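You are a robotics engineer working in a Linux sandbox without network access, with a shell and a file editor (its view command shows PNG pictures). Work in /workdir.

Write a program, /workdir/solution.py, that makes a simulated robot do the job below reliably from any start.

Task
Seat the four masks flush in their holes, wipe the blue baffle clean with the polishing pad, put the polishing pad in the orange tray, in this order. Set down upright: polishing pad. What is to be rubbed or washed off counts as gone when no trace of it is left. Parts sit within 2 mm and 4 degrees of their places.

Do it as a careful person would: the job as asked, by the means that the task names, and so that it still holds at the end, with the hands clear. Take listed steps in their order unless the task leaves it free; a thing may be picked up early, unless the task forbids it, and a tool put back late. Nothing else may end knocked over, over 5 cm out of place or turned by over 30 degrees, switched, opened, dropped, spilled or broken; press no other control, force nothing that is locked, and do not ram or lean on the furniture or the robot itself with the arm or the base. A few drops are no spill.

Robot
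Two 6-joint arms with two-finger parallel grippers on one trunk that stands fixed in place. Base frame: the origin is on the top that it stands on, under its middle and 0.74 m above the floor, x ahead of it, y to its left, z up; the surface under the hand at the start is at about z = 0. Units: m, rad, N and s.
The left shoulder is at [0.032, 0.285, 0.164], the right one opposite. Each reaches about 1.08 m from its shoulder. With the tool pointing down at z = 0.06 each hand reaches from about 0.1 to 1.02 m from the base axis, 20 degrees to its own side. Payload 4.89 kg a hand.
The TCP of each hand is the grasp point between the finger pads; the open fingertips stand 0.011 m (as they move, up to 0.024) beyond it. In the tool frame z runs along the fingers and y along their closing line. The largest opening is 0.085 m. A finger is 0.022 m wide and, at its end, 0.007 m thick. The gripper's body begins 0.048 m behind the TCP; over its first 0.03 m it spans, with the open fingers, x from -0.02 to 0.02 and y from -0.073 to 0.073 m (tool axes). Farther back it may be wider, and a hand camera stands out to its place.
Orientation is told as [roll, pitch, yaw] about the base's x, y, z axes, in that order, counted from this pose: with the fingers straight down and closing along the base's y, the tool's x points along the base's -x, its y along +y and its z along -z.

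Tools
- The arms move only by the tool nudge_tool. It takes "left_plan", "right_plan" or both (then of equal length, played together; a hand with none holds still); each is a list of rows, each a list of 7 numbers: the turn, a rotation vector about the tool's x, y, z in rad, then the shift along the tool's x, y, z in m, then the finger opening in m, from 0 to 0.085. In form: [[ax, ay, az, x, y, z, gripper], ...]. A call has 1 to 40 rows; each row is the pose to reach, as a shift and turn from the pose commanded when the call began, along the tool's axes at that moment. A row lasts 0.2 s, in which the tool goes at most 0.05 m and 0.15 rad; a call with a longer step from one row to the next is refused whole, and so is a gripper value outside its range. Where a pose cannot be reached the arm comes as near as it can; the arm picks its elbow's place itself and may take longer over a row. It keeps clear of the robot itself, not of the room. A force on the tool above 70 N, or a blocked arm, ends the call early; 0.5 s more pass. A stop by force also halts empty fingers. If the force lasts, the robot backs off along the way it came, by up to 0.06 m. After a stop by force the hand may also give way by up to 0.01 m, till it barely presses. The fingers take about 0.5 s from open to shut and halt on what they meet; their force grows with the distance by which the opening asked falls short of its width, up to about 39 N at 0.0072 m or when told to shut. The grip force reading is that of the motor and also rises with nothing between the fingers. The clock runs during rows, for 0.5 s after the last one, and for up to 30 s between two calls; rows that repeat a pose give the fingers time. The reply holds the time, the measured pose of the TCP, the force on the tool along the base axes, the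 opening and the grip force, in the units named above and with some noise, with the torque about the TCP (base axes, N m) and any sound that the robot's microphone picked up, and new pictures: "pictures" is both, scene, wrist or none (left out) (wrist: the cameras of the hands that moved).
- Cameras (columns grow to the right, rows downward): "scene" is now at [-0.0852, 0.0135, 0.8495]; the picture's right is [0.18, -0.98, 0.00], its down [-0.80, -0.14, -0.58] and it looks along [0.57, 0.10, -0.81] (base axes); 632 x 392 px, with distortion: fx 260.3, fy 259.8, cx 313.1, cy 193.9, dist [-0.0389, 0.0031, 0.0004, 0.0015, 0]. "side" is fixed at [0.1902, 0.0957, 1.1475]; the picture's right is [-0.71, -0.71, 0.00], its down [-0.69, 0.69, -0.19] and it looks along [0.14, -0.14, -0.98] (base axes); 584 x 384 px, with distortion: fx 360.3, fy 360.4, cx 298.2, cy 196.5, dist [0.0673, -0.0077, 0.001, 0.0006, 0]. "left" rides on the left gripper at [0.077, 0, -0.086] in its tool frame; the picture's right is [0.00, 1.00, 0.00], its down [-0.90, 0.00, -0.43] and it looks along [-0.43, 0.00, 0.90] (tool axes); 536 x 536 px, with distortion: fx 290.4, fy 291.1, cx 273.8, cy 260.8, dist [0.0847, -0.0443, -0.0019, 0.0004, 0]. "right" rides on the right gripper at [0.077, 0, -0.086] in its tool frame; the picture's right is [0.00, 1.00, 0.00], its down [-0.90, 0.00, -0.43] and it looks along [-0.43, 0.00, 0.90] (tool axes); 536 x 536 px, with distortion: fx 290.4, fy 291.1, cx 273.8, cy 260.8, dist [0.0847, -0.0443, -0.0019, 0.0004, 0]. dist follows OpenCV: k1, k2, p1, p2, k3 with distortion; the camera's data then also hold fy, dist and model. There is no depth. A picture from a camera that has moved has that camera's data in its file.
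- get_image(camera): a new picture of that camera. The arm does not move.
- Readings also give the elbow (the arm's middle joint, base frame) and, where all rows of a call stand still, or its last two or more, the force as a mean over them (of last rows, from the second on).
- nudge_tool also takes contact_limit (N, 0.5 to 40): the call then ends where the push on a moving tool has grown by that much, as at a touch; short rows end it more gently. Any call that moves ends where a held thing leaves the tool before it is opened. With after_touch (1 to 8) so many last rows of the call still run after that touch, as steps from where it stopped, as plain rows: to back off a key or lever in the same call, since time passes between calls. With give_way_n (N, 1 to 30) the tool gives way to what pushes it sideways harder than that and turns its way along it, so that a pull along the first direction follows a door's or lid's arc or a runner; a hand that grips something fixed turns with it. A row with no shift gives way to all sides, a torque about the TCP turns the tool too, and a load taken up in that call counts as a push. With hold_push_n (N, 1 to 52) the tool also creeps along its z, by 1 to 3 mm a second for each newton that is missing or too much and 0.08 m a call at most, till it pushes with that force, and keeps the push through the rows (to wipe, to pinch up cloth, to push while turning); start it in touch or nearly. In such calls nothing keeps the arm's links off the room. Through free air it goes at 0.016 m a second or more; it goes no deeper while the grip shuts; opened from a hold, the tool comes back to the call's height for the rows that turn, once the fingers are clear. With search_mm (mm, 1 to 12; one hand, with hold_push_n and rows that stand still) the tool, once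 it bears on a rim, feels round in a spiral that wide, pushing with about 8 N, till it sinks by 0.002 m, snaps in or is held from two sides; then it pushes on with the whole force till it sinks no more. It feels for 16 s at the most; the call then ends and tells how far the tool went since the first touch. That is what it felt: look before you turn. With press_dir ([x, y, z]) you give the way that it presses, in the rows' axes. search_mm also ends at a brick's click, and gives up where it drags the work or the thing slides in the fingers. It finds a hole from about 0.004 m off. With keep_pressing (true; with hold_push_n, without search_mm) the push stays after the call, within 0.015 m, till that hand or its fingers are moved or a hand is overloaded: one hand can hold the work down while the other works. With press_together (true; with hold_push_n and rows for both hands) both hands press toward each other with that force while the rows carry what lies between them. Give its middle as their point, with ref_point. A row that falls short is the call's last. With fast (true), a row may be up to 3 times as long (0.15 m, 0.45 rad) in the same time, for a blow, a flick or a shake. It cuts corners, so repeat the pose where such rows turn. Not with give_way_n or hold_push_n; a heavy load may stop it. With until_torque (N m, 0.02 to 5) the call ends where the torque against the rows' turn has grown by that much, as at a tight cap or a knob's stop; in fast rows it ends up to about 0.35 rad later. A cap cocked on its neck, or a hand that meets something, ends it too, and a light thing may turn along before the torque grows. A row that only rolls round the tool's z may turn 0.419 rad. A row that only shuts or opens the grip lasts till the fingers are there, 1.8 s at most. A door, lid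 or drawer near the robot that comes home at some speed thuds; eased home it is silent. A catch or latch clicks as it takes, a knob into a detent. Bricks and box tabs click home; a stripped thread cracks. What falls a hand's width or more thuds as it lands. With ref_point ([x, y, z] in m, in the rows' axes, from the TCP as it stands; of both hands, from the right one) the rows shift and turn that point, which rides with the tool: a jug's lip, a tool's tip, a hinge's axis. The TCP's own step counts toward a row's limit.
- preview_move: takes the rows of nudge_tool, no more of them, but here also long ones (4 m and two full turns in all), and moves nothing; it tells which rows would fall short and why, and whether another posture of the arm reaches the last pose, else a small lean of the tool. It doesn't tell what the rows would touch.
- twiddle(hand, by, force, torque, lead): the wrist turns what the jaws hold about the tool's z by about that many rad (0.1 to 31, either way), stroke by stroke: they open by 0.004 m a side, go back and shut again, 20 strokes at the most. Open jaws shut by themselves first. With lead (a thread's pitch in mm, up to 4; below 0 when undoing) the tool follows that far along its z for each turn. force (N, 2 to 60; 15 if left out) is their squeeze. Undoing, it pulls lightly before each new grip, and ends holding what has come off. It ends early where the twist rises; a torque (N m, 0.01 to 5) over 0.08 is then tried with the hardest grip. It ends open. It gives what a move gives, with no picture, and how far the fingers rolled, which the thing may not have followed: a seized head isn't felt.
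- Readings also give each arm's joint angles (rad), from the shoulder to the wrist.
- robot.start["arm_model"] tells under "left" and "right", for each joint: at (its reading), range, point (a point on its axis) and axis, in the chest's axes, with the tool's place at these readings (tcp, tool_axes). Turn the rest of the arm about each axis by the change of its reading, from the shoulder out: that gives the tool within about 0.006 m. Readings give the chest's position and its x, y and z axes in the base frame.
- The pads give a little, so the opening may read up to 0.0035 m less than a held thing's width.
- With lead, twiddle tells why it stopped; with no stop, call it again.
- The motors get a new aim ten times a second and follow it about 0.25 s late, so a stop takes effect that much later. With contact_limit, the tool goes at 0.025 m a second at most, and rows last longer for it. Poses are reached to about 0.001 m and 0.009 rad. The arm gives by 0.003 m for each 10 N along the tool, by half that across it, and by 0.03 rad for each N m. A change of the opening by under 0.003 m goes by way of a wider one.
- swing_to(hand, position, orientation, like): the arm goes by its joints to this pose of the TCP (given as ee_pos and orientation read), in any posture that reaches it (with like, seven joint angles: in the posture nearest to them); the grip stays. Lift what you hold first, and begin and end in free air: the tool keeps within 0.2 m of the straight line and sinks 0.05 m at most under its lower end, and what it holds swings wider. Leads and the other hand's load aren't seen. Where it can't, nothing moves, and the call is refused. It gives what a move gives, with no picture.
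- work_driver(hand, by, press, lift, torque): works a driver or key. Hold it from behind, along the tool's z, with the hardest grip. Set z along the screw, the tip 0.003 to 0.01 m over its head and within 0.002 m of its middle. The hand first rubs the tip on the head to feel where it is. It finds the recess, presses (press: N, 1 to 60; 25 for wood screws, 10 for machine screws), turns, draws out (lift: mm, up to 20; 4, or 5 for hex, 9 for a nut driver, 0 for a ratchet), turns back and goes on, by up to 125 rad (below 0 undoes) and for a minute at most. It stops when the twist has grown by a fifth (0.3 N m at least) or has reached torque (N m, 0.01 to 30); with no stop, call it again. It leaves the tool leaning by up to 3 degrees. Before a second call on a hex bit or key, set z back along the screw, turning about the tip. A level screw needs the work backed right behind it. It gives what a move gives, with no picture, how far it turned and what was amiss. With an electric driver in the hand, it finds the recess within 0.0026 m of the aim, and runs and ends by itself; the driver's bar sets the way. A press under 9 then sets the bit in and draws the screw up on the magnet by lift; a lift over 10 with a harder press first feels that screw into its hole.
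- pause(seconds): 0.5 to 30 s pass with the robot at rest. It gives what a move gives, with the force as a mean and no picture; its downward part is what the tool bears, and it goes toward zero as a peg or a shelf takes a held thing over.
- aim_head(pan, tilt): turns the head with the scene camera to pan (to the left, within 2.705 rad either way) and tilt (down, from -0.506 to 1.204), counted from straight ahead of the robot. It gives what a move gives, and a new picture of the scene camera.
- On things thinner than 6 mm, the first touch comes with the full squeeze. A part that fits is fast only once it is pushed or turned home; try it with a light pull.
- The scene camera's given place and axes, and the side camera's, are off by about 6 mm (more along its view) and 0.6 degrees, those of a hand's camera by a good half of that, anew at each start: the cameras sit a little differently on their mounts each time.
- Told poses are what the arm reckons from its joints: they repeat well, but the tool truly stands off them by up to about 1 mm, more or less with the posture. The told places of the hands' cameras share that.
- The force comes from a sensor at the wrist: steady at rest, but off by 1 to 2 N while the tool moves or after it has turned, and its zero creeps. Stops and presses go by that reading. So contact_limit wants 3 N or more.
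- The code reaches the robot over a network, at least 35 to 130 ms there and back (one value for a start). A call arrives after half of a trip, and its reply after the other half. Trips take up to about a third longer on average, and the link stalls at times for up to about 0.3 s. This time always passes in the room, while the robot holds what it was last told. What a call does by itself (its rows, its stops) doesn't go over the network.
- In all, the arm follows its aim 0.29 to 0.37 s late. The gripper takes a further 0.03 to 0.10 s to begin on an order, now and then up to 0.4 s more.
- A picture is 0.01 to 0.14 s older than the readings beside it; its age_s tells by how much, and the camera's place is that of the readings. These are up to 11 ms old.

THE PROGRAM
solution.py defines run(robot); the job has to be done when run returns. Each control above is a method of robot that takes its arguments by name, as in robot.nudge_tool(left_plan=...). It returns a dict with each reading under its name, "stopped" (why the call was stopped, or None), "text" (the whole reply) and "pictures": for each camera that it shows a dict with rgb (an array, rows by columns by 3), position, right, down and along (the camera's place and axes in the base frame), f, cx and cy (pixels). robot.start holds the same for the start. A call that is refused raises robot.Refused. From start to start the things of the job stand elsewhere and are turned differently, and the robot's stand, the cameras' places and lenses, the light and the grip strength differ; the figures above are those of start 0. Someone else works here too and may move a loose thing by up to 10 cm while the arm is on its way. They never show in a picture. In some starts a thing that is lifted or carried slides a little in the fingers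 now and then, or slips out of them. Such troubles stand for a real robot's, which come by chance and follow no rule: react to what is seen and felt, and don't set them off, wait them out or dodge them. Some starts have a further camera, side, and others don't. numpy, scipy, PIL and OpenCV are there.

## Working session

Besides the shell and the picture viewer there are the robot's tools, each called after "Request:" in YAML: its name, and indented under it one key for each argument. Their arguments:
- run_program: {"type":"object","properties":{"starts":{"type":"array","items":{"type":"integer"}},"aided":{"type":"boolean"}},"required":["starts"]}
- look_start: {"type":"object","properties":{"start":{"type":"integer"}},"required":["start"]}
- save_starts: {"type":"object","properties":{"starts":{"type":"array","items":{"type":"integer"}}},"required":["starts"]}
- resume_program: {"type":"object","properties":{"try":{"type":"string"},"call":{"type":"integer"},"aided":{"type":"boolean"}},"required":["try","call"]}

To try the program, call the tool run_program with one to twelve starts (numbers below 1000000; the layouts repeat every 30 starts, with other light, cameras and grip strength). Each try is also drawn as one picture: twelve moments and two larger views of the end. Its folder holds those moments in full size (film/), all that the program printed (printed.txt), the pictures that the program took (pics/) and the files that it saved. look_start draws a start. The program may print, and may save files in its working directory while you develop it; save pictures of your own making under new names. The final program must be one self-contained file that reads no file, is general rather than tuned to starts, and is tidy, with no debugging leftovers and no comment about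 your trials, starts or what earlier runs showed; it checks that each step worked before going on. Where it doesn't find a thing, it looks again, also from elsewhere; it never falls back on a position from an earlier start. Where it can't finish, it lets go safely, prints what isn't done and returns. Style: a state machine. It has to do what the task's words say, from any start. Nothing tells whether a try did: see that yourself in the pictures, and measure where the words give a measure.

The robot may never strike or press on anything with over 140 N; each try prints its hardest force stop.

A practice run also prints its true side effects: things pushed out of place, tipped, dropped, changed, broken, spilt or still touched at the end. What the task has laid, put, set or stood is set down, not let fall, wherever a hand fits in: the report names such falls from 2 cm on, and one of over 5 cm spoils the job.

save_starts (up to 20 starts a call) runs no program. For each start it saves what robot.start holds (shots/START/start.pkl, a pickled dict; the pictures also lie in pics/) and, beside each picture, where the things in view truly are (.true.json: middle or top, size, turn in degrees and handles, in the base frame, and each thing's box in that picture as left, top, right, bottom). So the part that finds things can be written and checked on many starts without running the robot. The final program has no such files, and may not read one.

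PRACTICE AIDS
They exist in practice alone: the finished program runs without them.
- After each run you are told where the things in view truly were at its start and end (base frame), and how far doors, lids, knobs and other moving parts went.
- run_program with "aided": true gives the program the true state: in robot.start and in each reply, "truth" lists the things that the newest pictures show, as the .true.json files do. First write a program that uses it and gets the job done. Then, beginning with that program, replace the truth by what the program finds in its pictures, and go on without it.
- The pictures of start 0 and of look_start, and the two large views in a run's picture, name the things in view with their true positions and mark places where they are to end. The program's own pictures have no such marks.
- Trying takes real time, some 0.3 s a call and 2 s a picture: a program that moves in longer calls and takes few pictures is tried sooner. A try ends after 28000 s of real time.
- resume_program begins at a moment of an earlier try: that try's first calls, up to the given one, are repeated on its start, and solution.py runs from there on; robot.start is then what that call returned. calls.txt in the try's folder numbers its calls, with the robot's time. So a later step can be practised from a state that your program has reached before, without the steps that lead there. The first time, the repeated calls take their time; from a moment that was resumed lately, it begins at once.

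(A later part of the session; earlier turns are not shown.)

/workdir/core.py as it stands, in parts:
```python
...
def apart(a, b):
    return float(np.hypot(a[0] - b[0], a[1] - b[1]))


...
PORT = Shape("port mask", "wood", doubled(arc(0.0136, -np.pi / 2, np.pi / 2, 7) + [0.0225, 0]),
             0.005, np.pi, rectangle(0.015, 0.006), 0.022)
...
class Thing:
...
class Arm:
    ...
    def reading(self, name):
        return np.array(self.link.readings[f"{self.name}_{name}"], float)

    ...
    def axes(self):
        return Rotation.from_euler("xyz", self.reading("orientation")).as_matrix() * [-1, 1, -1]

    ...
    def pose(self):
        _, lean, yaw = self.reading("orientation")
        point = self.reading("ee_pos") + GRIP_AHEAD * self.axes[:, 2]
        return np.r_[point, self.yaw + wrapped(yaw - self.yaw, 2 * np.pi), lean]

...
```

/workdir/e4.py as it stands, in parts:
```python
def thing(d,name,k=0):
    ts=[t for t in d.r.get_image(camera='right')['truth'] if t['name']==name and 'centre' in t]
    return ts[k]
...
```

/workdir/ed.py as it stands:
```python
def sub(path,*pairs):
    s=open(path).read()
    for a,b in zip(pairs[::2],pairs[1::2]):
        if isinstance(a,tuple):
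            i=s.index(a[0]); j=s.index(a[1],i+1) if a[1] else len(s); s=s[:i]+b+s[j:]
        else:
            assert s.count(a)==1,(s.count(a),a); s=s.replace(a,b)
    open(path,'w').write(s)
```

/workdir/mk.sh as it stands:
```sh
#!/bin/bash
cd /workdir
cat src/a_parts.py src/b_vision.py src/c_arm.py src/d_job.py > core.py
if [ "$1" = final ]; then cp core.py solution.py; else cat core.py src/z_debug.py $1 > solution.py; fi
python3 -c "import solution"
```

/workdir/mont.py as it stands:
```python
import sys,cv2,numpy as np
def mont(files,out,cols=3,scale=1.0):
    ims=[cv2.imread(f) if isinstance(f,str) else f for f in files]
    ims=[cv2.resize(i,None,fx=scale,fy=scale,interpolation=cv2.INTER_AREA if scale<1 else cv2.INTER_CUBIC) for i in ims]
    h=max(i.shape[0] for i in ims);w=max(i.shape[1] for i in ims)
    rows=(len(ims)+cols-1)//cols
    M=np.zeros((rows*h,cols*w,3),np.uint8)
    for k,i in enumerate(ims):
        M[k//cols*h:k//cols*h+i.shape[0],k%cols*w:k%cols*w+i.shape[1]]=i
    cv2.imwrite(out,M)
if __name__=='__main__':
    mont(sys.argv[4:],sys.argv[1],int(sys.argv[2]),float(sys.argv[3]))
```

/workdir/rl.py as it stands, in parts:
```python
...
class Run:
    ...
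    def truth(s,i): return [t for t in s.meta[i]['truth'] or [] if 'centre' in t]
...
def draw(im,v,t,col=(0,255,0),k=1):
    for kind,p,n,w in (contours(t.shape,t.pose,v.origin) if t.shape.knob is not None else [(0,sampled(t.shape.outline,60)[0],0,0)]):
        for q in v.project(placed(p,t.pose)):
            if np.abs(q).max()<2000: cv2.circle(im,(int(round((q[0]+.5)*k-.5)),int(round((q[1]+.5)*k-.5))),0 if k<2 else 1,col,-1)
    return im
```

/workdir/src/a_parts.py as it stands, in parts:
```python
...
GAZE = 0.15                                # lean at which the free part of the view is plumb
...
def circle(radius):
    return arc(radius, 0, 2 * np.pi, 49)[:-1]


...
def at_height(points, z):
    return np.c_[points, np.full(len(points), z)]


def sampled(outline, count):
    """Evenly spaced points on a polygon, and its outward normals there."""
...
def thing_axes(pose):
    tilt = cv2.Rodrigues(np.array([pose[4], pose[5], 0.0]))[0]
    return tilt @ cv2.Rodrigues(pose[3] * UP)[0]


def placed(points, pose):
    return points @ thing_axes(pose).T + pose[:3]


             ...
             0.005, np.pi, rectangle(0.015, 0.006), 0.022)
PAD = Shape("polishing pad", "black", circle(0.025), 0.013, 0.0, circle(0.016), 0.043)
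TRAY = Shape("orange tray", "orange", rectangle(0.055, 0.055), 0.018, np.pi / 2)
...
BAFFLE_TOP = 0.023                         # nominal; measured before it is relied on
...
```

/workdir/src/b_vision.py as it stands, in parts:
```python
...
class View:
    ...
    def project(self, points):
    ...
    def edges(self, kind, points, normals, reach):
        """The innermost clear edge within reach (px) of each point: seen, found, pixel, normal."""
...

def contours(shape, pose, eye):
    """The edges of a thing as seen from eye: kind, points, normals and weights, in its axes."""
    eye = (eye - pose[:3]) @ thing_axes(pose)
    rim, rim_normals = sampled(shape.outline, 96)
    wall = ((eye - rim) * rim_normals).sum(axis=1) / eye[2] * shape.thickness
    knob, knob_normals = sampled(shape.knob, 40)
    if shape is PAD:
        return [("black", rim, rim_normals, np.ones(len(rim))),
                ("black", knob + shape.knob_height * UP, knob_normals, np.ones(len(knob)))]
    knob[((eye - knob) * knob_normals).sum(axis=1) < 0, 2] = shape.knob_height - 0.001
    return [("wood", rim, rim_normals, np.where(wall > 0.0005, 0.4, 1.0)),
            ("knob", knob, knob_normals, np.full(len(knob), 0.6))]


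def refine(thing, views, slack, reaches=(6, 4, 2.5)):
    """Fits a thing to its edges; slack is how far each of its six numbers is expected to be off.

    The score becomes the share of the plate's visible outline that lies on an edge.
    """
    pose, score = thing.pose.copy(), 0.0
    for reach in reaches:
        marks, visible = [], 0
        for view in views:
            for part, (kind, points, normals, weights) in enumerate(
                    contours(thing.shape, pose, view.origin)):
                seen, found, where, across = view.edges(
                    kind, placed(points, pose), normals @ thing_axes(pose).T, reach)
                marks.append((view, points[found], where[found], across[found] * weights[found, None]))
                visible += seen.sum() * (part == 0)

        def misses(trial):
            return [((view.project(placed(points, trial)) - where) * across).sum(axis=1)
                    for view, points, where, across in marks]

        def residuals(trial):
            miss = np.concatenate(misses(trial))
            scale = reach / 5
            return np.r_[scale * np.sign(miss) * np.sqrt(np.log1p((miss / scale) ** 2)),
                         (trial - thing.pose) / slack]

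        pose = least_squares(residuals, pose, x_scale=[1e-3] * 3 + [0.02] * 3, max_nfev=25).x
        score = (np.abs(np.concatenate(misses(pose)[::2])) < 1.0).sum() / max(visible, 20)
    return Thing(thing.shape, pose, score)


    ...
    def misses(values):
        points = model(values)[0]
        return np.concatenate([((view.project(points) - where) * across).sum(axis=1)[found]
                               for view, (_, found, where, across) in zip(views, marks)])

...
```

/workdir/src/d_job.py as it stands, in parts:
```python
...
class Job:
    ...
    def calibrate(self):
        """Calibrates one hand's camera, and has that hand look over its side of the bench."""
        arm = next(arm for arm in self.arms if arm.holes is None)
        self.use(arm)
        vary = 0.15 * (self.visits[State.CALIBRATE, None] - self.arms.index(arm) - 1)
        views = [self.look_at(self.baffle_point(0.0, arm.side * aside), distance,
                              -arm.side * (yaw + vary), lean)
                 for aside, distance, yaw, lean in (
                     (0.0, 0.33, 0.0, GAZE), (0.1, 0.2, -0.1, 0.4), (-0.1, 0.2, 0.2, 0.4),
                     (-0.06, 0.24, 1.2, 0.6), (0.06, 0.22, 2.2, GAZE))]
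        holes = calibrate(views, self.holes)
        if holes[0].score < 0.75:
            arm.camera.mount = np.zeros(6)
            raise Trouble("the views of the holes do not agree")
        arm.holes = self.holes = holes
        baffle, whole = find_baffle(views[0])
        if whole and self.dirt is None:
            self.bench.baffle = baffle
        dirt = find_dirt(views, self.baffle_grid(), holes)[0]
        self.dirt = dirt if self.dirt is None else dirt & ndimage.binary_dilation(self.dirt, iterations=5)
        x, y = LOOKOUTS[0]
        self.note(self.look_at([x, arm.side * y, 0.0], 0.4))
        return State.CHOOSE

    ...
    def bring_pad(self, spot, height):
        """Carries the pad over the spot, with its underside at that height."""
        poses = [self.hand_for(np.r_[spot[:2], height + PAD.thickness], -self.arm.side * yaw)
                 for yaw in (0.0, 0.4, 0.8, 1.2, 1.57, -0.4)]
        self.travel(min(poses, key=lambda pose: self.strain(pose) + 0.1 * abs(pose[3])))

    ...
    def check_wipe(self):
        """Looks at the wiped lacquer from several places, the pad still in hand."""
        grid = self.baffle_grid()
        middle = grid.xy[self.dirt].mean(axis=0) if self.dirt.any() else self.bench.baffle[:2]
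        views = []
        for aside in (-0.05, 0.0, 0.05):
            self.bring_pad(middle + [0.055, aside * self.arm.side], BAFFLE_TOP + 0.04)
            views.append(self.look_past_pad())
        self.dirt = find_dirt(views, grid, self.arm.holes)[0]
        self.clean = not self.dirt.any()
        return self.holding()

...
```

```bash
cd /workdir && python3 - <<'E'
from ed import sub
sub('src/a_parts.py','circle(0.025), 0.013, 0.0, circle(0.016), 0.043)','circle(0.0238), 0.0164, 0.0, circle(0.016), 0.0426)\nPAD_RINGS = np.array([[0.0238, 0.0], [0.016, 0.034], [0.0128, 0.0426]])    # radius, height')
sub('src/b_vision.py',("def contours(","    knob[((eye"),'''def pad_contours(eye):
    """The parts of the pad's rings that stand out against what is behind it."""
    radii, heights = PAD_RINGS.T
    scales = eye[2] / (eye[2] - heights)
    middles = eye[:2] * (1 - scales[:, None])
    found = []
    for radius, height, scale, middle in zip(radii, heights, scales, middles):
        ways = circle(1.0)
        ways = ways[(cdist(middle + scale * radius * ways, middles) - scales * radii).min(axis=1) > -1e-5]
        found.append((at_height(radius * ways, height), at_height(ways, 0.0)))
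    points, normals = map(np.vstack, zip(*found))
    return [("black", points, normals, np.ones(len(points)))]


def contours(shape, pose, eye):
    """The edges of a thing as seen from eye: kind, points, normals and weights, in its axes."""
    eye = (eye - pose[:3]) @ thing_axes(pose)
    if shape is PAD:
        return pad_contours(eye)
    rim, rim_normals = sampled(shape.outline, 96)
    wall = ((eye - rim) * rim_normals).sum(axis=1) / eye[2] * shape.thickness
    knob, knob_normals = sampled(shape.knob, 40)
''',
("        marks, visible = [], 0","        def misses(trial)"),'''        marks, outline, visible = [], [], 0
        for view in views:
            for kind, points, normals, weights in contours(thing.shape, pose, view.origin):
                seen, found, where, across = view.edges(
                    kind, placed(points, pose), normals @ thing_axes(pose).T, reach)
                marks.append((view, points[found], where[found], across[found] * weights[found, None]))
                outline += [kind != "knob"] * found.sum()
                visible += seen.sum() * (kind != "knob")

''',
'''            return [((view.project(placed(points, trial)) - where) * across).sum(axis=1)
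                    for view, points, where, across in marks]
''','''            return np.concatenate([((view.project(placed(points, trial)) - where) * across).sum(axis=1)
                                   for view, points, where, across in marks])
''',
"miss = np.concatenate(misses(trial))","miss = misses(trial)",
"(np.abs(np.concatenate(misses(pose)[::2])) < 1.0).sum()","np.sum(np.abs(misses(pose)) < 1.0, where=np.array(outline, bool))",
)
sub('src/d_job.py',"(-0.06, 0.24, 1.2, 0.6), (0.06, 0.22, 2.2, GAZE)","(0.06, 0.24, 1.2, 0.6), (-0.02, 0.22, 2.2, GAZE)",
'''        for aside in (-0.05, 0.0, 0.05):
            self.bring_pad(middle + [0.055, aside * self.arm.side], BAFFLE_TOP + 0.04)''','''        for ahead, aside in ((0.05, -0.05), (0.085, 0.0), (0.05, 0.05)):
            self.bring_pad(middle + [ahead, aside * self.arm.side], BAFFLE_TOP + 0.04)''')
E
./mk.sh
```

```text
(no output)
```

Request:
run_program:
  starts: [4,5,6,7,8,9,10,11,12,23,26,29]
  aided: true

```text
start 4: the program ran to its end; ended at 380 s after 199 calls; force stops 0; side effects: none; picture: runs/009_start4/film.png
truly, at the start (base frame, m): woofer mask middle [0.254, 0.37, 0.014], turned -78.0 degrees; woofer mask middle [0.454, 0.361, 0.014], turned -57.0 degrees; tweeter mask middle [0.247, -0.256, 0.014], turned -50.0 degrees; port mask middle [0.194, -0.375, 0.013], turned -119.0 degrees; polishing pad middle [0.377, -0.246, 0.03], turned -90.0 degrees; blue baffle middle [0.302, 0.035, 0.014], turned -90.0 degrees; orange tray top [0.365, -0.37, 0.004], turned -90.0 degrees; leaflet middle [0.57, -0.008, 0.133], turned -93.0 degrees; notebook middle [0.6, -0.435, 0.007], turned -6.0 degrees; orange tray middle [0.365, -0.37, 0.009], turned -90.0 degrees
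truly, at the end (base frame, m): woofer mask middle [0.33, -0.05, 0.031], turned -78.0 degrees; woofer mask middle [0.33, 0.161, 0.031], turned -58.0 degrees; tweeter mask middle [0.331, 0.056, 0.031], turned -90.0 degrees; port mask middle [0.33, -0.14, 0.03], turned -90.0 degrees; polishing pad middle [0.366, -0.37, 0.034], turned -101.0 degrees; blue baffle middle [0.302, 0.034, 0.014], turned -90.0 degrees; orange tray top [0.365, -0.37, 0.004], turned -90.0 degrees; orange tray middle [0.365, -0.37, 0.009], turned -90.0 degrees; pen pot middle [0.61, 0.535, 0.049], turned -90.0 degrees; notebook middle [0.6, -0.435, 0.007], turned -6.0 degrees
Done: masks seated, baffle clean, pad upright in the tray.

start 5: the program ran to its end; ended at 400 s after 209 calls; force stops 0; side effects: none; picture: runs/009_start5/film.png
truly, at the start (base frame, m): woofer mask middle [0.21, 0.362, 0.014], turned -79.0 degrees; woofer mask middle [0.492, 0.356, 0.014], turned -102.0 degrees; tweeter mask middle [0.217, -0.259, 0.014], turned -53.0 degrees; port mask middle [0.115, -0.245, 0.013], turned -104.0 degrees; polishing pad middle [0.39, -0.236, 0.03], turned -79.0 degrees; blue baffle middle [0.302, 0.035, 0.014], turned -90.0 degrees; orange tray top [0.365, -0.37, 0.004], turned -90.0 degrees; leaflet middle [0.568, 0.014, 0.133], turned -85.0 degrees; pen pot middle [0.61, 0.535, 0.049], turned -90.0 degrees; orange tray middle [0.365, -0.37, 0.009], turned -90.0 degrees; notebook middle [0.6, -0.435, 0.007], turned -6.0 degrees
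truly, at the end (base frame, m): woofer mask middle [0.33, -0.049, 0.031], turned -79.0 degrees; woofer mask middle [0.331, 0.162, 0.031], turned -105.0 degrees; tweeter mask middle [0.331, 0.056, 0.031], turned -90.0 degrees; port mask middle [0.33, -0.14, 0.03], turned -90.0 degrees; polishing pad middle [0.366, -0.369, 0.034], turned -78.0 degrees; blue baffle middle [0.302, 0.035, 0.014], turned -90.0 degrees; orange tray top [0.365, -0.37, 0.004], turned -90.0 degrees; orange tray middle [0.365, -0.37, 0.009], turned -90.0 degrees; pen pot middle [0.61, 0.535, 0.049], turned -90.0 degrees; notebook middle [0.6, -0.435, 0.007], turned -6.0 degrees
Done: masks seated, baffle clean, pad upright in the tray.

start 6: the program ran to its end; ended at 334 s after 175 calls; force stops 0; side effects: none; picture: runs/009_start6/film.png
truly, at the start (base frame, m): woofer mask middle [0.214, 0.371, 0.014], turned -62.0 degrees; woofer mask middle [0.469, 0.378, 0.014], turned -79.0 degrees; tweeter mask middle [0.24, -0.255, 0.014], turned -55.0 degrees; port mask middle [0.212, -0.392, 0.013], turned -100.0 degrees; polishing pad middle [0.333, -0.256, 0.03], turned -91.0 degrees; blue baffle middle [0.302, 0.035, 0.014], turned -90.0 degrees; orange tray top [0.365, -0.37, 0.004], turned -90.0 degrees; leaflet middle [0.541, 0.0, 0.133], turned -89.0 degrees; notebook middle [0.6, -0.435, 0.007], turned -6.0 degrees; orange tray middle [0.365, -0.37, 0.009], turned -90.0 degrees; pen pot middle [0.61, 0.535, 0.049], turned -90.0 degrees
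truly, at the end (base frame, m): woofer mask middle [0.33, -0.049, 0.031], turned -62.0 degrees; woofer mask middle [0.33, 0.162, 0.031], turned -79.0 degrees; tweeter mask middle [0.33, 0.056, 0.031], turned -90.0 degrees; port mask middle [0.33, -0.14, 0.03], turned -90.0 degrees; polishing pad middle [0.367, -0.369, 0.034], turned -91.0 degrees; blue baffle middle [0.302, 0.035, 0.014], turned -90.0 degrees; orange tray top [0.365, -0.37, 0.004], turned -90.0 degrees; orange tray middle [0.365, -0.37, 0.009], turned -90.0 degrees; pen pot middle [0.61, 0.535, 0.049], turned -90.0 degrees; notebook middle [0.6, -0.435, 0.007], turned -6.0 degrees
Done: masks seated, baffle clean, pad upright in the tray.

start 7: the program ran to its end; ended at 332 s after 172 calls; force stops 0; side effects: none; picture: runs/009_start7/film.png
truly, at the start (base frame, m): woofer mask middle [0.256, 0.359, 0.014], turned -109.0 degrees; woofer mask middle [0.439, 0.343, 0.014], turned -117.0 degrees; tweeter mask middle [0.19, -0.251, 0.014], turned -80.0 degrees; port mask middle [0.239, -0.403, 0.013], turned -111.0 degrees; polishing pad middle [0.356, -0.26, 0.03], turned -90.0 degrees; blue baffle middle [0.302, 0.035, 0.014], turned -90.0 degrees; orange tray top [0.365, -0.37, 0.004], turned -90.0 degrees; leaflet middle [0.574, 0.031, 0.133], turned -87.0 degrees; notebook middle [0.6, -0.435, 0.007], turned -6.0 degrees; orange tray middle [0.365, -0.37, 0.009], turned -90.0 degrees
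truly, at the end (base frame, m): woofer mask middle [0.331, -0.048, 0.031], turned -109.0 degrees; woofer mask middle [0.33, 0.162, 0.031], turned -117.0 degrees; tweeter mask middle [0.33, 0.057, 0.031], turned -89.0 degrees; port mask middle [0.33, -0.14, 0.03], turned -89.0 degrees; polishing pad middle [0.366, -0.37, 0.034], turned -90.0 degrees; blue baffle middle [0.302, 0.035, 0.014], turned -90.0 degrees; orange tray top [0.365, -0.37, 0.004], turned -90.0 degrees; orange tray middle [0.365, -0.37, 0.009], turned -90.0 degrees; pen pot middle [0.61, 0.535, 0.049], turned -90.0 degrees; notebook middle [0.6, -0.435, 0.007], turned -6.0 degrees
Done: masks seated, baffle clean, pad upright in the tray.

start 8: the program ran to its end; ended at 343 s after 172 calls; force stops 0; side effects: none; picture: runs/009_start8/film.png
truly, at the start (base frame, m): woofer mask middle [0.184, 0.339, 0.014], turned -85.0 degrees; woofer mask middle [0.353, 0.348, 0.014], turned -102.0 degrees; tweeter mask middle [0.208, -0.25, 0.014], turned -58.0 degrees; port mask middle [0.246, -0.367, 0.013], turned -106.0 degrees; polishing pad middle [0.38, -0.245, 0.03], turned -83.0 degrees; blue baffle middle [0.302, 0.035, 0.014], turned -90.0 degrees; orange tray top [0.365, -0.37, 0.004], turned -90.0 degrees; leaflet middle [0.578, -0.036, 0.133], turned -89.0 degrees; notebook middle [0.6, -0.435, 0.007], turned -6.0 degrees; orange tray middle [0.365, -0.37, 0.009], turned -90.0 degrees
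truly, at the end (base frame, m): woofer mask middle [0.331, -0.049, 0.031], turned -84.0 degrees; woofer mask middle [0.331, 0.161, 0.031], turned -103.0 degrees; tweeter mask middle [0.33, 0.056, 0.031], turned -89.0 degrees; port mask middle [0.33, -0.141, 0.03], turned -90.0 degrees; polishing pad middle [0.366, -0.371, 0.034], turned -83.0 degrees; blue baffle middle [0.302, 0.034, 0.014], turned -90.0 degrees; orange tray top [0.365, -0.37, 0.004], turned -90.0 degrees; orange tray middle [0.365, -0.37, 0.009], turned -90.0 degrees; pen pot middle [0.61, 0.535, 0.049], turned -90.0 degrees; notebook middle [0.6, -0.435, 0.007], turned -6.0 degrees
Done: masks seated, baffle clean, pad upright in the tray.

start 9: the program ran to its end; ended at 402 s after 208 calls; force stops 0; side effects: none; picture: runs/009_start9/film.png
truly, at the start (base frame, m): woofer mask middle [0.25, 0.389, 0.014], turned -79.0 degrees; woofer mask middle [0.521, 0.365, 0.014], turned -60.0 degrees; tweeter mask middle [0.237, -0.261, 0.014], turned -65.0 degrees; port mask middle [0.134, -0.241, 0.013], turned -127.0 degrees; polishing pad middle [0.422, -0.261, 0.03], turned -120.0 degrees; blue baffle middle [0.302, 0.035, 0.014], turned -90.0 degrees; orange tray top [0.365, -0.37, 0.004], turned -90.0 degrees; leaflet middle [0.596, -0.046, 0.133], turned -85.0 degrees; orange tray middle [0.365, -0.37, 0.009], turned -90.0 degrees; notebook middle [0.6, -0.435, 0.007], turned -6.0 degrees; pen pot middle [0.61, 0.535, 0.049], turned -90.0 degrees
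truly, at the end (base frame, m): woofer mask middle [0.33, -0.048, 0.031], turned -73.0 degrees; woofer mask middle [0.331, 0.162, 0.031], turned -60.0 degrees; tweeter mask middle [0.331, 0.057, 0.031], turned -90.0 degrees; port mask middle [0.33, -0.14, 0.03], turned -91.0 degrees; polishing pad middle [0.367, -0.37, 0.034], turned -120.0 degrees; blue baffle middle [0.302, 0.035, 0.014], turned -90.0 degrees; orange tray top [0.365, -0.37, 0.004], turned -90.0 degrees; orange tray middle [0.365, -0.37, 0.009], turned -90.0 degrees; pen pot middle [0.61, 0.535, 0.049], turned -90.0 degrees; notebook middle [0.6, -0.435, 0.007], turned -6.0 degrees
Done: masks seated, baffle clean, pad upright in the tray.

start 10: the program ran to its end; ended at 370 s after 190 calls; force stops 0; side effects: none; picture: runs/009_start10/film.png
truly, at the start (base frame, m): woofer mask middle [0.238, 0.373, 0.014], turned -84.0 degrees; woofer mask middle [0.483, 0.339, 0.014], turned -97.0 degrees; tweeter mask middle [0.239, -0.257, 0.014], turned -60.0 degrees; port mask middle [0.224, -0.387, 0.013], turned -102.0 degrees; polishing pad middle [0.382, -0.248, 0.03], turned -119.0 degrees; blue baffle middle [0.302, 0.035, 0.014], turned -90.0 degrees; orange tray top [0.365, -0.37, 0.004], turned -90.0 degrees; leaflet middle [0.577, -0.032, 0.133], turned -95.0 degrees; orange tray middle [0.365, -0.37, 0.009], turned -90.0 degrees; notebook middle [0.6, -0.435, 0.007], turned -6.0 degrees
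truly, at the end (base frame, m): woofer mask middle [0.33, -0.048, 0.031], turned -83.0 degrees; woofer mask middle [0.33, 0.162, 0.031], turned -130.0 degrees; tweeter mask middle [0.33, 0.057, 0.031], turned -90.0 degrees; port mask middle [0.331, -0.14, 0.03], turned -90.0 degrees; polishing pad middle [0.366, -0.371, 0.034], turned -119.0 degrees; blue baffle middle [0.302, 0.035, 0.014], turned -90.0 degrees; orange tray top [0.365, -0.37, 0.004], turned -90.0 degrees; orange tray middle [0.365, -0.37, 0.009], turned -90.0 degrees; pen pot middle [0.61, 0.535, 0.049], turned -90.0 degrees; notebook middle [0.6, -0.435, 0.007], turned -6.0 degrees
Done: masks seated, baffle clean, pad upright in the tray.

start 11: the program ran to its end; ended at 350 s after 171 calls; force stops 0; side effects: none; picture: runs/009_start11/film.png
truly, at the start (base frame, m): woofer mask middle [0.241, 0.394, 0.014], turned -118.0 degrees; woofer mask middle [0.483, 0.337, 0.014], turned -96.0 degrees; tweeter mask middle [0.277, -0.255, 0.014], turned -59.0 degrees; port mask middle [0.222, -0.366, 0.013], turned -92.0 degrees; polishing pad middle [0.374, -0.238, 0.03], turned -85.0 degrees; blue baffle middle [0.302, 0.035, 0.014], turned -90.0 degrees; orange tray top [0.365, -0.37, 0.004], turned -90.0 degrees; leaflet middle [0.59, 0.035, 0.133], turned -85.0 degrees; orange tray middle [0.365, -0.37, 0.009], turned -90.0 degrees; notebook middle [0.6, -0.435, 0.007], turned -6.0 degrees; pen pot middle [0.61, 0.535, 0.049], turned -90.0 degrees
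truly, at the end (base frame, m): woofer mask middle [0.33, -0.05, 0.031], turned -118.0 degrees; woofer mask middle [0.33, 0.162, 0.031], turned -96.0 degrees; tweeter mask middle [0.33, 0.056, 0.031], turned -91.0 degrees; port mask middle [0.329, -0.141, 0.03], turned -90.0 degrees; polishing pad middle [0.366, -0.37, 0.034], turned -85.0 degrees; blue baffle middle [0.302, 0.034, 0.014], turned -90.0 degrees; orange tray top [0.365, -0.37, 0.004], turned -90.0 degrees; orange tray middle [0.365, -0.37, 0.009], turned -90.0 degrees; pen pot middle [0.61, 0.535, 0.049], turned -90.0 degrees; notebook middle [0.6, -0.435, 0.007], turned -6.0 degrees
Done: masks seated, baffle clean, pad upright in the tray.

start 12: the program ran to its end; ended at 343 s after 190 calls; force stops 0; side effects: none; picture: runs/009_start12/film.png
truly, at the start (base frame, m): woofer mask middle [0.244, 0.383, 0.014], turned -116.0 degrees; woofer mask middle [0.435, 0.378, 0.014], turned -59.0 degrees; tweeter mask middle [0.24, -0.255, 0.014], turned -55.0 degrees; port mask middle [0.191, -0.38, 0.013], turned -105.0 degrees; polishing pad middle [0.371, -0.26, 0.03], turned -76.0 degrees; blue baffle middle [0.302, 0.035, 0.014], turned -90.0 degrees; orange tray top [0.365, -0.37, 0.004], turned -90.0 degrees; leaflet middle [0.58, -0.027, 0.133], turned -98.0 degrees; notebook middle [0.6, -0.435, 0.007], turned -6.0 degrees; orange tray middle [0.365, -0.37, 0.009], turned -90.0 degrees
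truly, at the end (base frame, m): woofer mask middle [0.33, -0.048, 0.031], turned -116.0 degrees; woofer mask middle [0.331, 0.162, 0.031], turned -59.0 degrees; tweeter mask middle [0.331, 0.057, 0.031], turned -90.0 degrees; port mask middle [0.33, -0.14, 0.03], turned -90.0 degrees; polishing pad middle [0.367, -0.37, 0.034], turned -75.0 degrees; blue baffle middle [0.302, 0.035, 0.014], turned -90.0 degrees; orange tray top [0.365, -0.37, 0.004], turned -90.0 degrees; orange tray middle [0.365, -0.37, 0.009], turned -90.0 degrees; pen pot middle [0.61, 0.535, 0.049], turned -90.0 degrees; notebook middle [0.6, -0.435, 0.007], turned -6.0 degrees
Done: masks seated, baffle clean, pad upright in the tray.

start 23: the program ran to its end; ended at 309 s after 167 calls; force stops 0; side effects: none; picture: runs/009_start23/film.png
truly, at the start (base frame, m): woofer mask middle [0.222, 0.376, 0.014], turned -114.0 degrees; woofer mask middle [0.393, 0.374, 0.014], turned -82.0 degrees; tweeter mask middle [0.219, -0.261, 0.014], turned -59.0 degrees; port mask middle [0.185, -0.372, 0.013], turned -95.0 degrees; polishing pad middle [0.397, -0.246, 0.03], turned -90.0 degrees; blue baffle middle [0.302, 0.035, 0.014], turned -90.0 degrees; orange tray top [0.365, -0.37, 0.004], turned -90.0 degrees; leaflet middle [0.596, 0.082, 0.133], turned -89.0 degrees; notebook middle [0.6, -0.435, 0.007], turned -6.0 degrees; orange tray middle [0.365, -0.37, 0.009], turned -90.0 degrees; pen pot middle [0.61, 0.535, 0.049], turned -90.0 degrees
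truly, at the end (base frame, m): woofer mask middle [0.331, 0.162, 0.031], turned -114.0 degrees; woofer mask middle [0.331, -0.048, 0.031], turned -82.0 degrees; tweeter mask middle [0.33, 0.057, 0.031], turned -90.0 degrees; port mask middle [0.33, -0.14, 0.03], turned -90.0 degrees; polishing pad middle [0.365, -0.37, 0.034], turned -90.0 degrees; blue baffle middle [0.302, 0.035, 0.014], turned -90.0 degrees; orange tray top [0.365, -0.37, 0.004], turned -90.0 degrees; orange tray middle [0.365, -0.37, 0.009], turned -90.0 degrees; pen pot middle [0.61, 0.535, 0.049], turned -90.0 degrees; notebook middle [0.6, -0.435, 0.007], turned -6.0 degrees
Done: masks seated, baffle clean, pad upright in the tray.

start 26: the program ran to its end; ended at 336 s after 172 calls; force stops 0; side effects: none; picture: runs/009_start26/film.png
truly, at the start (base frame, m): woofer mask middle [0.221, 0.358, 0.014], turned -62.0 degrees; woofer mask middle [0.486, 0.35, 0.014], turned -113.0 degrees; tweeter mask middle [0.204, -0.254, 0.014], turned -61.0 degrees; port mask middle [0.182, -0.363, 0.013], turned -97.0 degrees; polishing pad middle [0.43, -0.232, 0.03], turned -83.0 degrees; blue baffle middle [0.302, 0.035, 0.014], turned -90.0 degrees; orange tray top [0.365, -0.37, 0.004], turned -90.0 degrees; leaflet middle [0.599, 0.025, 0.133], turned -89.0 degrees; notebook middle [0.6, -0.435, 0.007], turned -6.0 degrees; orange tray middle [0.365, -0.37, 0.009], turned -90.0 degrees
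truly, at the end (base frame, m): woofer mask middle [0.331, -0.048, 0.031], turned -63.0 degrees; woofer mask middle [0.331, 0.162, 0.031], turned -112.0 degrees; tweeter mask middle [0.33, 0.057, 0.031], turned -90.0 degrees; port mask middle [0.33, -0.14, 0.03], turned -90.0 degrees; polishing pad middle [0.365, -0.371, 0.034], turned -83.0 degrees; blue baffle middle [0.302, 0.035, 0.014], turned -90.0 degrees; orange tray top [0.365, -0.37, 0.004], turned -90.0 degrees; orange tray middle [0.365, -0.37, 0.009], turned -90.0 degrees; pen pot middle [0.61, 0.535, 0.049], turned -90.0 degrees; notebook middle [0.6, -0.435, 0.007], turned -6.0 degrees
Done: masks seated, baffle clean, pad upright in the tray.

start 29: the program ran to its end; ended at 382 s after 198 calls; force stops 0; side effects: none; picture: runs/009_start29/film.png
truly, at the start (base frame, m): woofer mask middle [0.244, 0.389, 0.014], turned -110.0 degrees; woofer mask middle [0.406, 0.364, 0.014], turned -108.0 degrees; tweeter mask middle [0.223, -0.257, 0.014], turned -59.0 degrees; port mask middle [0.177, -0.368, 0.013], turned -140.0 degrees; polishing pad middle [0.438, -0.239, 0.03], turned -61.0 degrees; blue baffle middle [0.302, 0.035, 0.014], turned -90.0 degrees; orange tray top [0.365, -0.37, 0.004], turned -90.0 degrees; leaflet middle [0.576, 0.061, 0.133], turned -92.0 degrees; orange tray middle [0.365, -0.37, 0.009], turned -90.0 degrees; notebook middle [0.6, -0.435, 0.007], turned -6.0 degrees
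truly, at the end (base frame, m): woofer mask middle [0.33, -0.048, 0.031], turned -110.0 degrees; woofer mask middle [0.33, 0.161, 0.031], turned -105.0 degrees; tweeter mask middle [0.33, 0.057, 0.031], turned -90.0 degrees; port mask middle [0.331, -0.141, 0.03], turned 90.0 degrees; polishing pad middle [0.367, -0.37, 0.034], turned -61.0 degrees; blue baffle middle [0.302, 0.034, 0.014], turned -90.0 degrees; orange tray top [0.365, -0.37, 0.004], turned -90.0 degrees; orange tray middle [0.365, -0.37, 0.009], turned -90.0 degrees; pen pot middle [0.61, 0.535, 0.049], turned -90.0 degrees; notebook middle [0.6, -0.435, 0.007], turned -6.0 degrees
Done: masks seated, baffle clean, pad upright in the tray.
```

```bash
cd /workdir; python3 odd.py 009; git init -q 2>/dev/null; git add src mk.sh >/dev/null 2>&1; git commit -qm "first working" 2>&1 | tail -1; cp -r src src_v009
```

```text
== 009_start4
[213s c117 v40] CARRY right  held port [ 196.3 -372. -2.1] [152.4 -3.1 2. ] s0.43 d [ 1.1 2. -23.5] [ 1.3 -2.7 3. ] TRUE [0.195, -0.374, 0.027] yaw -29.0 tilt 0
[213s c117 v40] CARRY right  held port [ 201.4 -381.2 13.3] [149.8 -9.9 3.3] s0.38 d [ 7.3 -8. -8.1] [ 2.1 -9.9 3.3] TRUE [0.195, -0.374, 0.027] yaw -29.0 tilt 0
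[213s c117 v40] CARRY right carry: the port mask is not clearly seen in the fingers
[216s c120 v41] CARRY right  held port [ 195.9 -372.1 18.1] [150.2 0.4 -5. ] s0.72 d [ 0.9 1.7 -12.6] [-0.9 0.8 -3.9] TRUE [0.195, -0.374, 0.036] yaw -29.0 tilt 0
[216s c120 v41] CARRY right  held port [ 177.6 -363.9 11.2] [151.4 2.1 6.5] s0.38 d [-15.3 9. -19.5] [3.7 2.1 6.5] TRUE [0.195, -0.374, 0.036] yaw -29.0 tilt 0
[223s c122 v42] ALIGN right  held port [ 329.3 -141.1 53.2] [180.6 -0.5 -2. ] s1.00 d [-0. -1.8 12.1] [ 0.6 -1. 2.4] TRUE [0.329, -0.141, 0.059] yaw 1.0 tilt 2
[225s c125 v44] SEAT right the port mask bears on the rim; feeling for the hole
[248s c129 v44] CHECK_SEAT right  CHECK port [ 330. -140.5 23.2] [ 1.1 -4. -0.5] s0.98 d [ 0.4 -1. 0.2] TRUE [0.33, -0.141, 0.03] yaw 1.0 tilt 0
[248s c129 v44] CHECK_SEAT right the port mask does not sit flush; taking it up again
[275s c149 v52] SEAT right the port mask bears on the rim; feeling for the hole
== 009_start5
[118s c60 v22] GRIP left grip: the fingers did not shut on the woofer mask
[157s c77 v25] ALIGN left  held woofe [329.3 162.9 34.6] [-0. 0.2 0.5] s1.00 d [ 0.1 0. -5.3] [-0.1 0.2 0.4] TRUE [0.33, 0.161, 0.042] yaw -15.0 tilt 0
[234s c122 v39] CARRY right  held port [ 113.2 -242.8 20. ] [163.3 -1.7 -8.3] s0.95 d [-2.1 0.6 -1.3] [-2.4 0.5 -8.4] TRUE [0.115, -0.244, 0.027] yaw -14.0 tilt 0
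[240s c124 v40] ALIGN right  held port [ 332.5 -140.1 43.5] [-179.4 -4.9 -5.8] s0.84 d [ 1.8 -1.1 5.1] [ 0.6 -5.1 2.3] TRUE [0.333, -0.14, 0.045] yaw 2.0 tilt 0
[240s c124 v40] ALIGN right  held port [ 331.7 -140.1 34.2] [-177.6 -14.2 -0.6] s0.80 d [-2. -0. -4.1] [ -1.1 -14.2 -0.6] TRUE [0.333, -0.14, 0.045] yaw 2.0 tilt 0
[240s c124 v40] ALIGN right align: the port mask met something over its hole
[248s c130 v42] ALIGN right  held port [ 328.7 -139.3 39.2] [177.6 -0.3 -10.1] s0.96 d [-1.1 0.4 -1.3] [-2.1 -0.3 -5.8] TRUE [0.33, -0.139, 0.042] yaw 1.0 tilt 4
[248s c130 v42] ALIGN right align: the port mask met something over its hole
[255s c136 v44] ALIGN right align: the port mask met something over its hole
[263s c142 v46] ALIGN right align: the port mask met something over its hole
[270s c148 v48] ALIGN right  held port [ 332.1 -139.5 40.2] [-178.3 0.4 -6.4] s0.86 d [ 1.3 -0.1 0.2] [ 1.5 -0.2 4.6] TRUE [0.332, -0.139, 0.042] yaw 4.0 tilt 5
[270s c148 v48] ALIGN right align: the port mask met something over its hole
[275s c152 v49] CARRY right  held port [ 330.2 -138.7 33.8] [-177. -9.5 -0.5] s0.84 d [-1.7 1. -9.8] [-0.8 -9.5 -0.5] TRUE [0.331, -0.139, 0.045] yaw 3.0 tilt 5
[280s c157 v52] SEAT right the port mask bears on the rim; feeling for the hole
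[294s c161 v52] CHECK_SEAT right  CHECK port [ 330. -139.8 23.4] [ 0.5 2.6 -0.1] s0.97 d [-0.4 -0.3 0.6] TRUE [0.33, -0.14, 0.03] yaw 0.0 tilt 0
== 009_start6
[196s c105 v36] GRIP right grip: the fingers did not shut on the port mask
== 009_start7
[223s c122 v43] SEAT right the port mask bears on the rim; feeling for the hole
== 009_start8
[184s c98 v35] SEAT right the tweeter mask bears on the rim; feeling for the hole
[228s c122 v43] SEAT right the port mask bears on the rim; feeling for the hole
== 009_start9
[83s c42 v15] CARRY left  held woofe [250.5 391.3 12. ] [ 4.8 -6.1 -7.3] s0.61 d [ 0. 1.5 -8. ] [ 5. -5.5 -6.5] TRUE [0.25, 0.389, 0.014] yaw 15.0 tilt 0
[83s c42 v15] CARRY left  held woofe [251.3 390.4 6.8] [-0.1 0.2 0.3] s1.00 d [ -2.1 0.6 -13.2] [-0.1 0.2 0.3] TRUE [0.25, 0.389, 0.014] yaw 15.0 tilt 0
[83s c42 v15] CARRY left  nudge {} w 0.0 woofe [250.5 255.4 39. ] [-0.1 0.5 0.4] s1.00 stopped in row 13 (left hand): the held thing left the tool
[83s c42 v15] CARRY left carry: the woofer mask has left the fingers
[113s c58 v19] CARRY left  held woofe [251.6 274.3 34.2] [ 2.7 -2.4 -0.7] s1.00 d [-1. 6. 1.] [3.9 8.5 0.8] TRUE [0.251, 0.274, 0.042] yaw 17.0 tilt 3
[179s c91 v30] CHECK_SEAT left  CHECK woofe [331.5 163. 22.7] [ 1.7 -0.3 -1.2] s0.91 d [ 0.2 -0. -0.2] TRUE [0.331, 0.162, 0.031] yaw 30.0 tilt 0
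[245s c127 v41] CARRY right  held port [ 137.6 -240.7 9.2] [142.6 -3.3 1.6] s0.90 d [ 2.4 -0.2 -12.6] [-0.7 -2.3 2.7] TRUE [0.134, -0.241, 0.027] yaw -37.0 tilt 0
[251s c129 v42] ALIGN right  held port [ 329.5 -140.8 44.8] [-179.7 -10. 1.2] s0.95 d [-0.8 -1.9 3.4] [ 0.2 -10. 2. ] TRUE [0.327, -0.142, 0.059] yaw 0.0 tilt 4
[264s c138 v45] CHECK_SEAT right  CHECK port [ 330.1 -140.2 23.6] [-0.1 -4.7 -0.3] s0.96 d [-0.1 -1. -0.6] TRUE [0.33, -0.141, 0.03] yaw 0.0 tilt 0
[264s c138 v45] CHECK_SEAT right the port mask does not sit flush; taking it up again
== 009_start10
[114s c60 v22] GRIP left grip: the fingers did not shut on the woofer mask
[241s c128 v42] SEAT right the port mask bears on the rim; feeling for the hole
[252s c134 v44] SEAT right the port mask bears on the rim; feeling for the hole
[265s c140 v46] SEAT right the port mask bears on the rim; feeling for the hole
== 009_start11
[102s c51 v18] CHECK_SEAT left  CHECK woofe [329. -49.3 23.1] [ 2.3 -0.5 -1.2] s0.89 d [ 0. -0.6 -0.6] TRUE [0.33, -0.049, 0.031] yaw -28.0 tilt 0
[159s c80 v28] APPROACH right the tweeter mask is not where it was seen; looking again
[236s c121 v42] SEAT right the port mask bears on the rim; feeling for the hole
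== 009_start12
[154s c85 v30] GRIP right grip: the fingers did not shut on the tweeter mask
[207s c115 v38] APPROACH right  preview right hand would fall short: row 15 (row 15: the arm would meet the robot's body; short by 0.012 m and 0.0 rad; no clear posture reaches the last pose
[220s c123 v39] CARRY right  held port [ 190.9 -379. 15.6] [163.1 2.1 9.8] s0.54 d [-0. 0. -4.4] [-2. 2.8 10. ] TRUE [0.191, -0.379, 0.026] yaw -16.0 tilt 0
[220s c123 v39] CARRY right  held port [ 183.8 -381.6 13.9] [165.1 -15.5 5.5] s0.50 d [-8. -2.4 -6. ] [ 3.4 -15.5 5.5] TRUE [0.191, -0.379, 0.026] yaw -16.0 tilt 0
[220s c123 v39] CARRY right carry: the port mask is not clearly seen in the fingers
[223s c126 v40] CARRY right  held port [ 198. -385.5 23.9] [163.7 -15.3 1.5] s0.44 d [ 6.7 -6.5 -6.4] [ 2. -15.3 1.5] TRUE [0.19, -0.379, 0.036] yaw -16.0 tilt 0
[246s c144 v47] CHECK_SEAT right  CHECK port [ 329. -139.5 22.9] [-0. 2.3 -0.1] s0.98 d [-0.5 0.4 1. ] TRUE [0.33, -0.14, 0.03] yaw 0.0 tilt 0
== 009_start23
[185s c104 v36] APPROACH right  preview right hand would fall short: row 16, 17 (row 16: the arm would meet the robot's body; short by 0.012 m and 0.0 rad; no clear posture reaches the last
== 009_start26
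[103s c51 v18] CHECK_SEAT left  CHECK woofe [331.1 -47.1 22.6] [-2.8 -1. -1.2] s0.86 d [ 0.3 0.5 -0.4] TRUE [0.331, -0.048, 0.031] yaw 27.0 tilt 0
[148s c73 v25] CHECK_SEAT left  CHECK woofe [330.9 162.5 22.8] [-2.7 0.1 -1.4] s0.87 d [-0. 0.3 -0.2] TRUE [0.331, 0.162, 0.031] yaw -22.0 tilt 0
[203s c102 v35] APPROACH right  preview right hand would fall short: row 15, 16 (row 15: the arm would meet the robot's body; short by 0.004 m and 0.0 rad; no clear posture reaches the last
[203s c102 v35] APPROACH right  preview right hand would fall short: row 15 (row 15: the arm would meet the robot's body; short by 0.019 m and 0.0 rad; no clear posture reaches the last pose
[203s c102 v35] APPROACH right  preview right hand would fall short: row 15 (row 15: the arm would meet the robot's body; short by 0.025 m and 0.0 rad; no clear posture reaches the last pose
[203s c102 v35] APPROACH right  preview right hand would fall short: row 14 (row 14: the arm would meet the robot's body; short by 0.011 m and 0.0 rad; no clear posture reaches the last pose
[203s c102 v35] APPROACH right  preview right hand would fall short: row 14 (row 14: the arm would meet the robot's body; short by 0.007 m and 0.0 rad; no clear posture reaches the last pose
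[203s c102 v35] APPROACH right  preview right hand would fall short: row 15, 16 (row 15: the arm would meet the robot's body; short by 0.004 m and 0.0 rad; no clear posture reaches the last
[203s c102 v35] APPROACH right  preview right hand would fall short: row 17 (row 17: the arm would meet the robot's body; short by 0.028 m and 0.0 rad; no clear posture reaches the last pose
[203s c102 v35] APPROACH right  preview right hand would fall short: row 16 (row 16: the arm would meet the robot's body; short by 0.015 m and 0.0 rad; no clear posture reaches the last pose
== 009_start29
[111s c60 v22] GRIP left grip: the fingers did not shut on the woofer mask
[221s c120 v38] CARRY right  held port [ 177.1 -368.1 4.5] [128.8 7.2 3. ] s0.62 d [ -1.6 -1.3 -17.8] [-1.1 7.8 2.5] TRUE [0.178, -0.368, 0.027] yaw -50.0 tilt 0
[221s c120 v38] CARRY right  held port [ 177.3 -361.5 11.2] [127.4 9.3 -8.6] s0.62 d [ -1.3 6.4 -11.1] [ 1. 9.3 -8.6] TRUE [0.178, -0.368, 0.027] yaw -50.0 tilt 0
[228s c123 v39] ALIGN right  held port [ 335.3 -135.6 28.8] [-0.2 2.2 -5.1] s0.84 d [ 4.9 4.8 -11.3] [-0. 2.1 -3.3] TRUE [0.324, -0.141, 0.057] yaw 182.0 tilt 13
[228s c123 v39] ALIGN right  held port [ 321.3 -138.8 39.3] [ 2. -11. -0.4] s0.97 d [ 0. -1.2 -0.8] [ -1.3 -11. -0.4] TRUE [0.324, -0.141, 0.057] yaw 182.0 tilt 13
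[239s c130 v41] CHECK_SEAT right  CHECK port [ 331.4 -140.3 27. ] [ 2.5 5.7 -3. ] s0.93 d [0.8 0.1 3.5] TRUE [0.33, -0.141, 0.033] yaw 183.0 tilt 8
[239s c130 v41] CHECK_SEAT right the port mask does not sit flush; taking it up again
[266s c148 v48] SEAT right the port mask bears on the rim; feeling for the hole
bash: line 50: git: command not found
```

```bash
cd /workdir && cat >> rl.py <<'E'
def crop(v,p,k=3,h=65,things=(),free=False):
    im=cv2.resize(cv2.convertScaleAbs(v.rgb[...,::-1],alpha=190),None,fx=k,fy=k,interpolation=cv2.INTER_CUBIC)
    for t,c in zip(things,[(0,255,0),(0,0,255),(255,0,255)]): draw(im,v,t,c,k=k)
    if free: cv2.drawContours(im,cv2.findContours(cv2.resize(v.free,None,fx=k,fy=k,interpolation=0),cv2.RETR_LIST,cv2.CHAIN_APPROX_NONE)[0],-1,(255,255,0),1)
    u=(np.clip(v.project(np.array(p[:3])),0,535)*k).astype(int); im=cv2.copyMakeBorder(im,h*k,h*k,h*k,h*k,0)
    return im[u[1]:u[1]+2*h*k,u[0]:u[0]+2*h*k].copy()
def true_thing(r,i,shape,near):
    ts=[t for t in r.truth(i) if t['name']==shape.name]
    if not ts: return None
    t=min(ts,key=lambda t:apart(t['centre'],near)); c=t['centre']
    th=Thing(shape,np.r_[c[:2],c[2]-{PORT:0.0078,PAD:0.0136}.get(shape,0.0085),np.radians(t['yaw']+90),0,0]); th.true_tilt=t['tilt']; return th
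def label(im,s): cv2.putText(im,s,(4,14),0,0.45,(0,0,0),3); cv2.putText(im,s,(4,14),0,0.45,(255,255,255),1); return im
E
cat > t2.py <<'E'
from rl import *
ims=[]
for s,I in ((4,(40,42,44,45)),(5,(39,40,42,49)),(9,(41,42)),(12,(39,41)),(29,(38,39,41,42))):
    r=Run(f'009_start{s}')
    for i in I:
        v=r.view(i); t=true_thing(r,i,PORT,(0,0)); a=r.job.arm
        ims.append(label(crop(v,t.pose,things=[t],k=2,h=95,free=True),f"{s} {i} {r.meta[i]['state']} {np.degrees(a.pose[3:]).round()} w{a.reading('width')}"))
mont(ims,'v/a.png',4,1)
E
python3 t2.py
```

```text
(no output)
```

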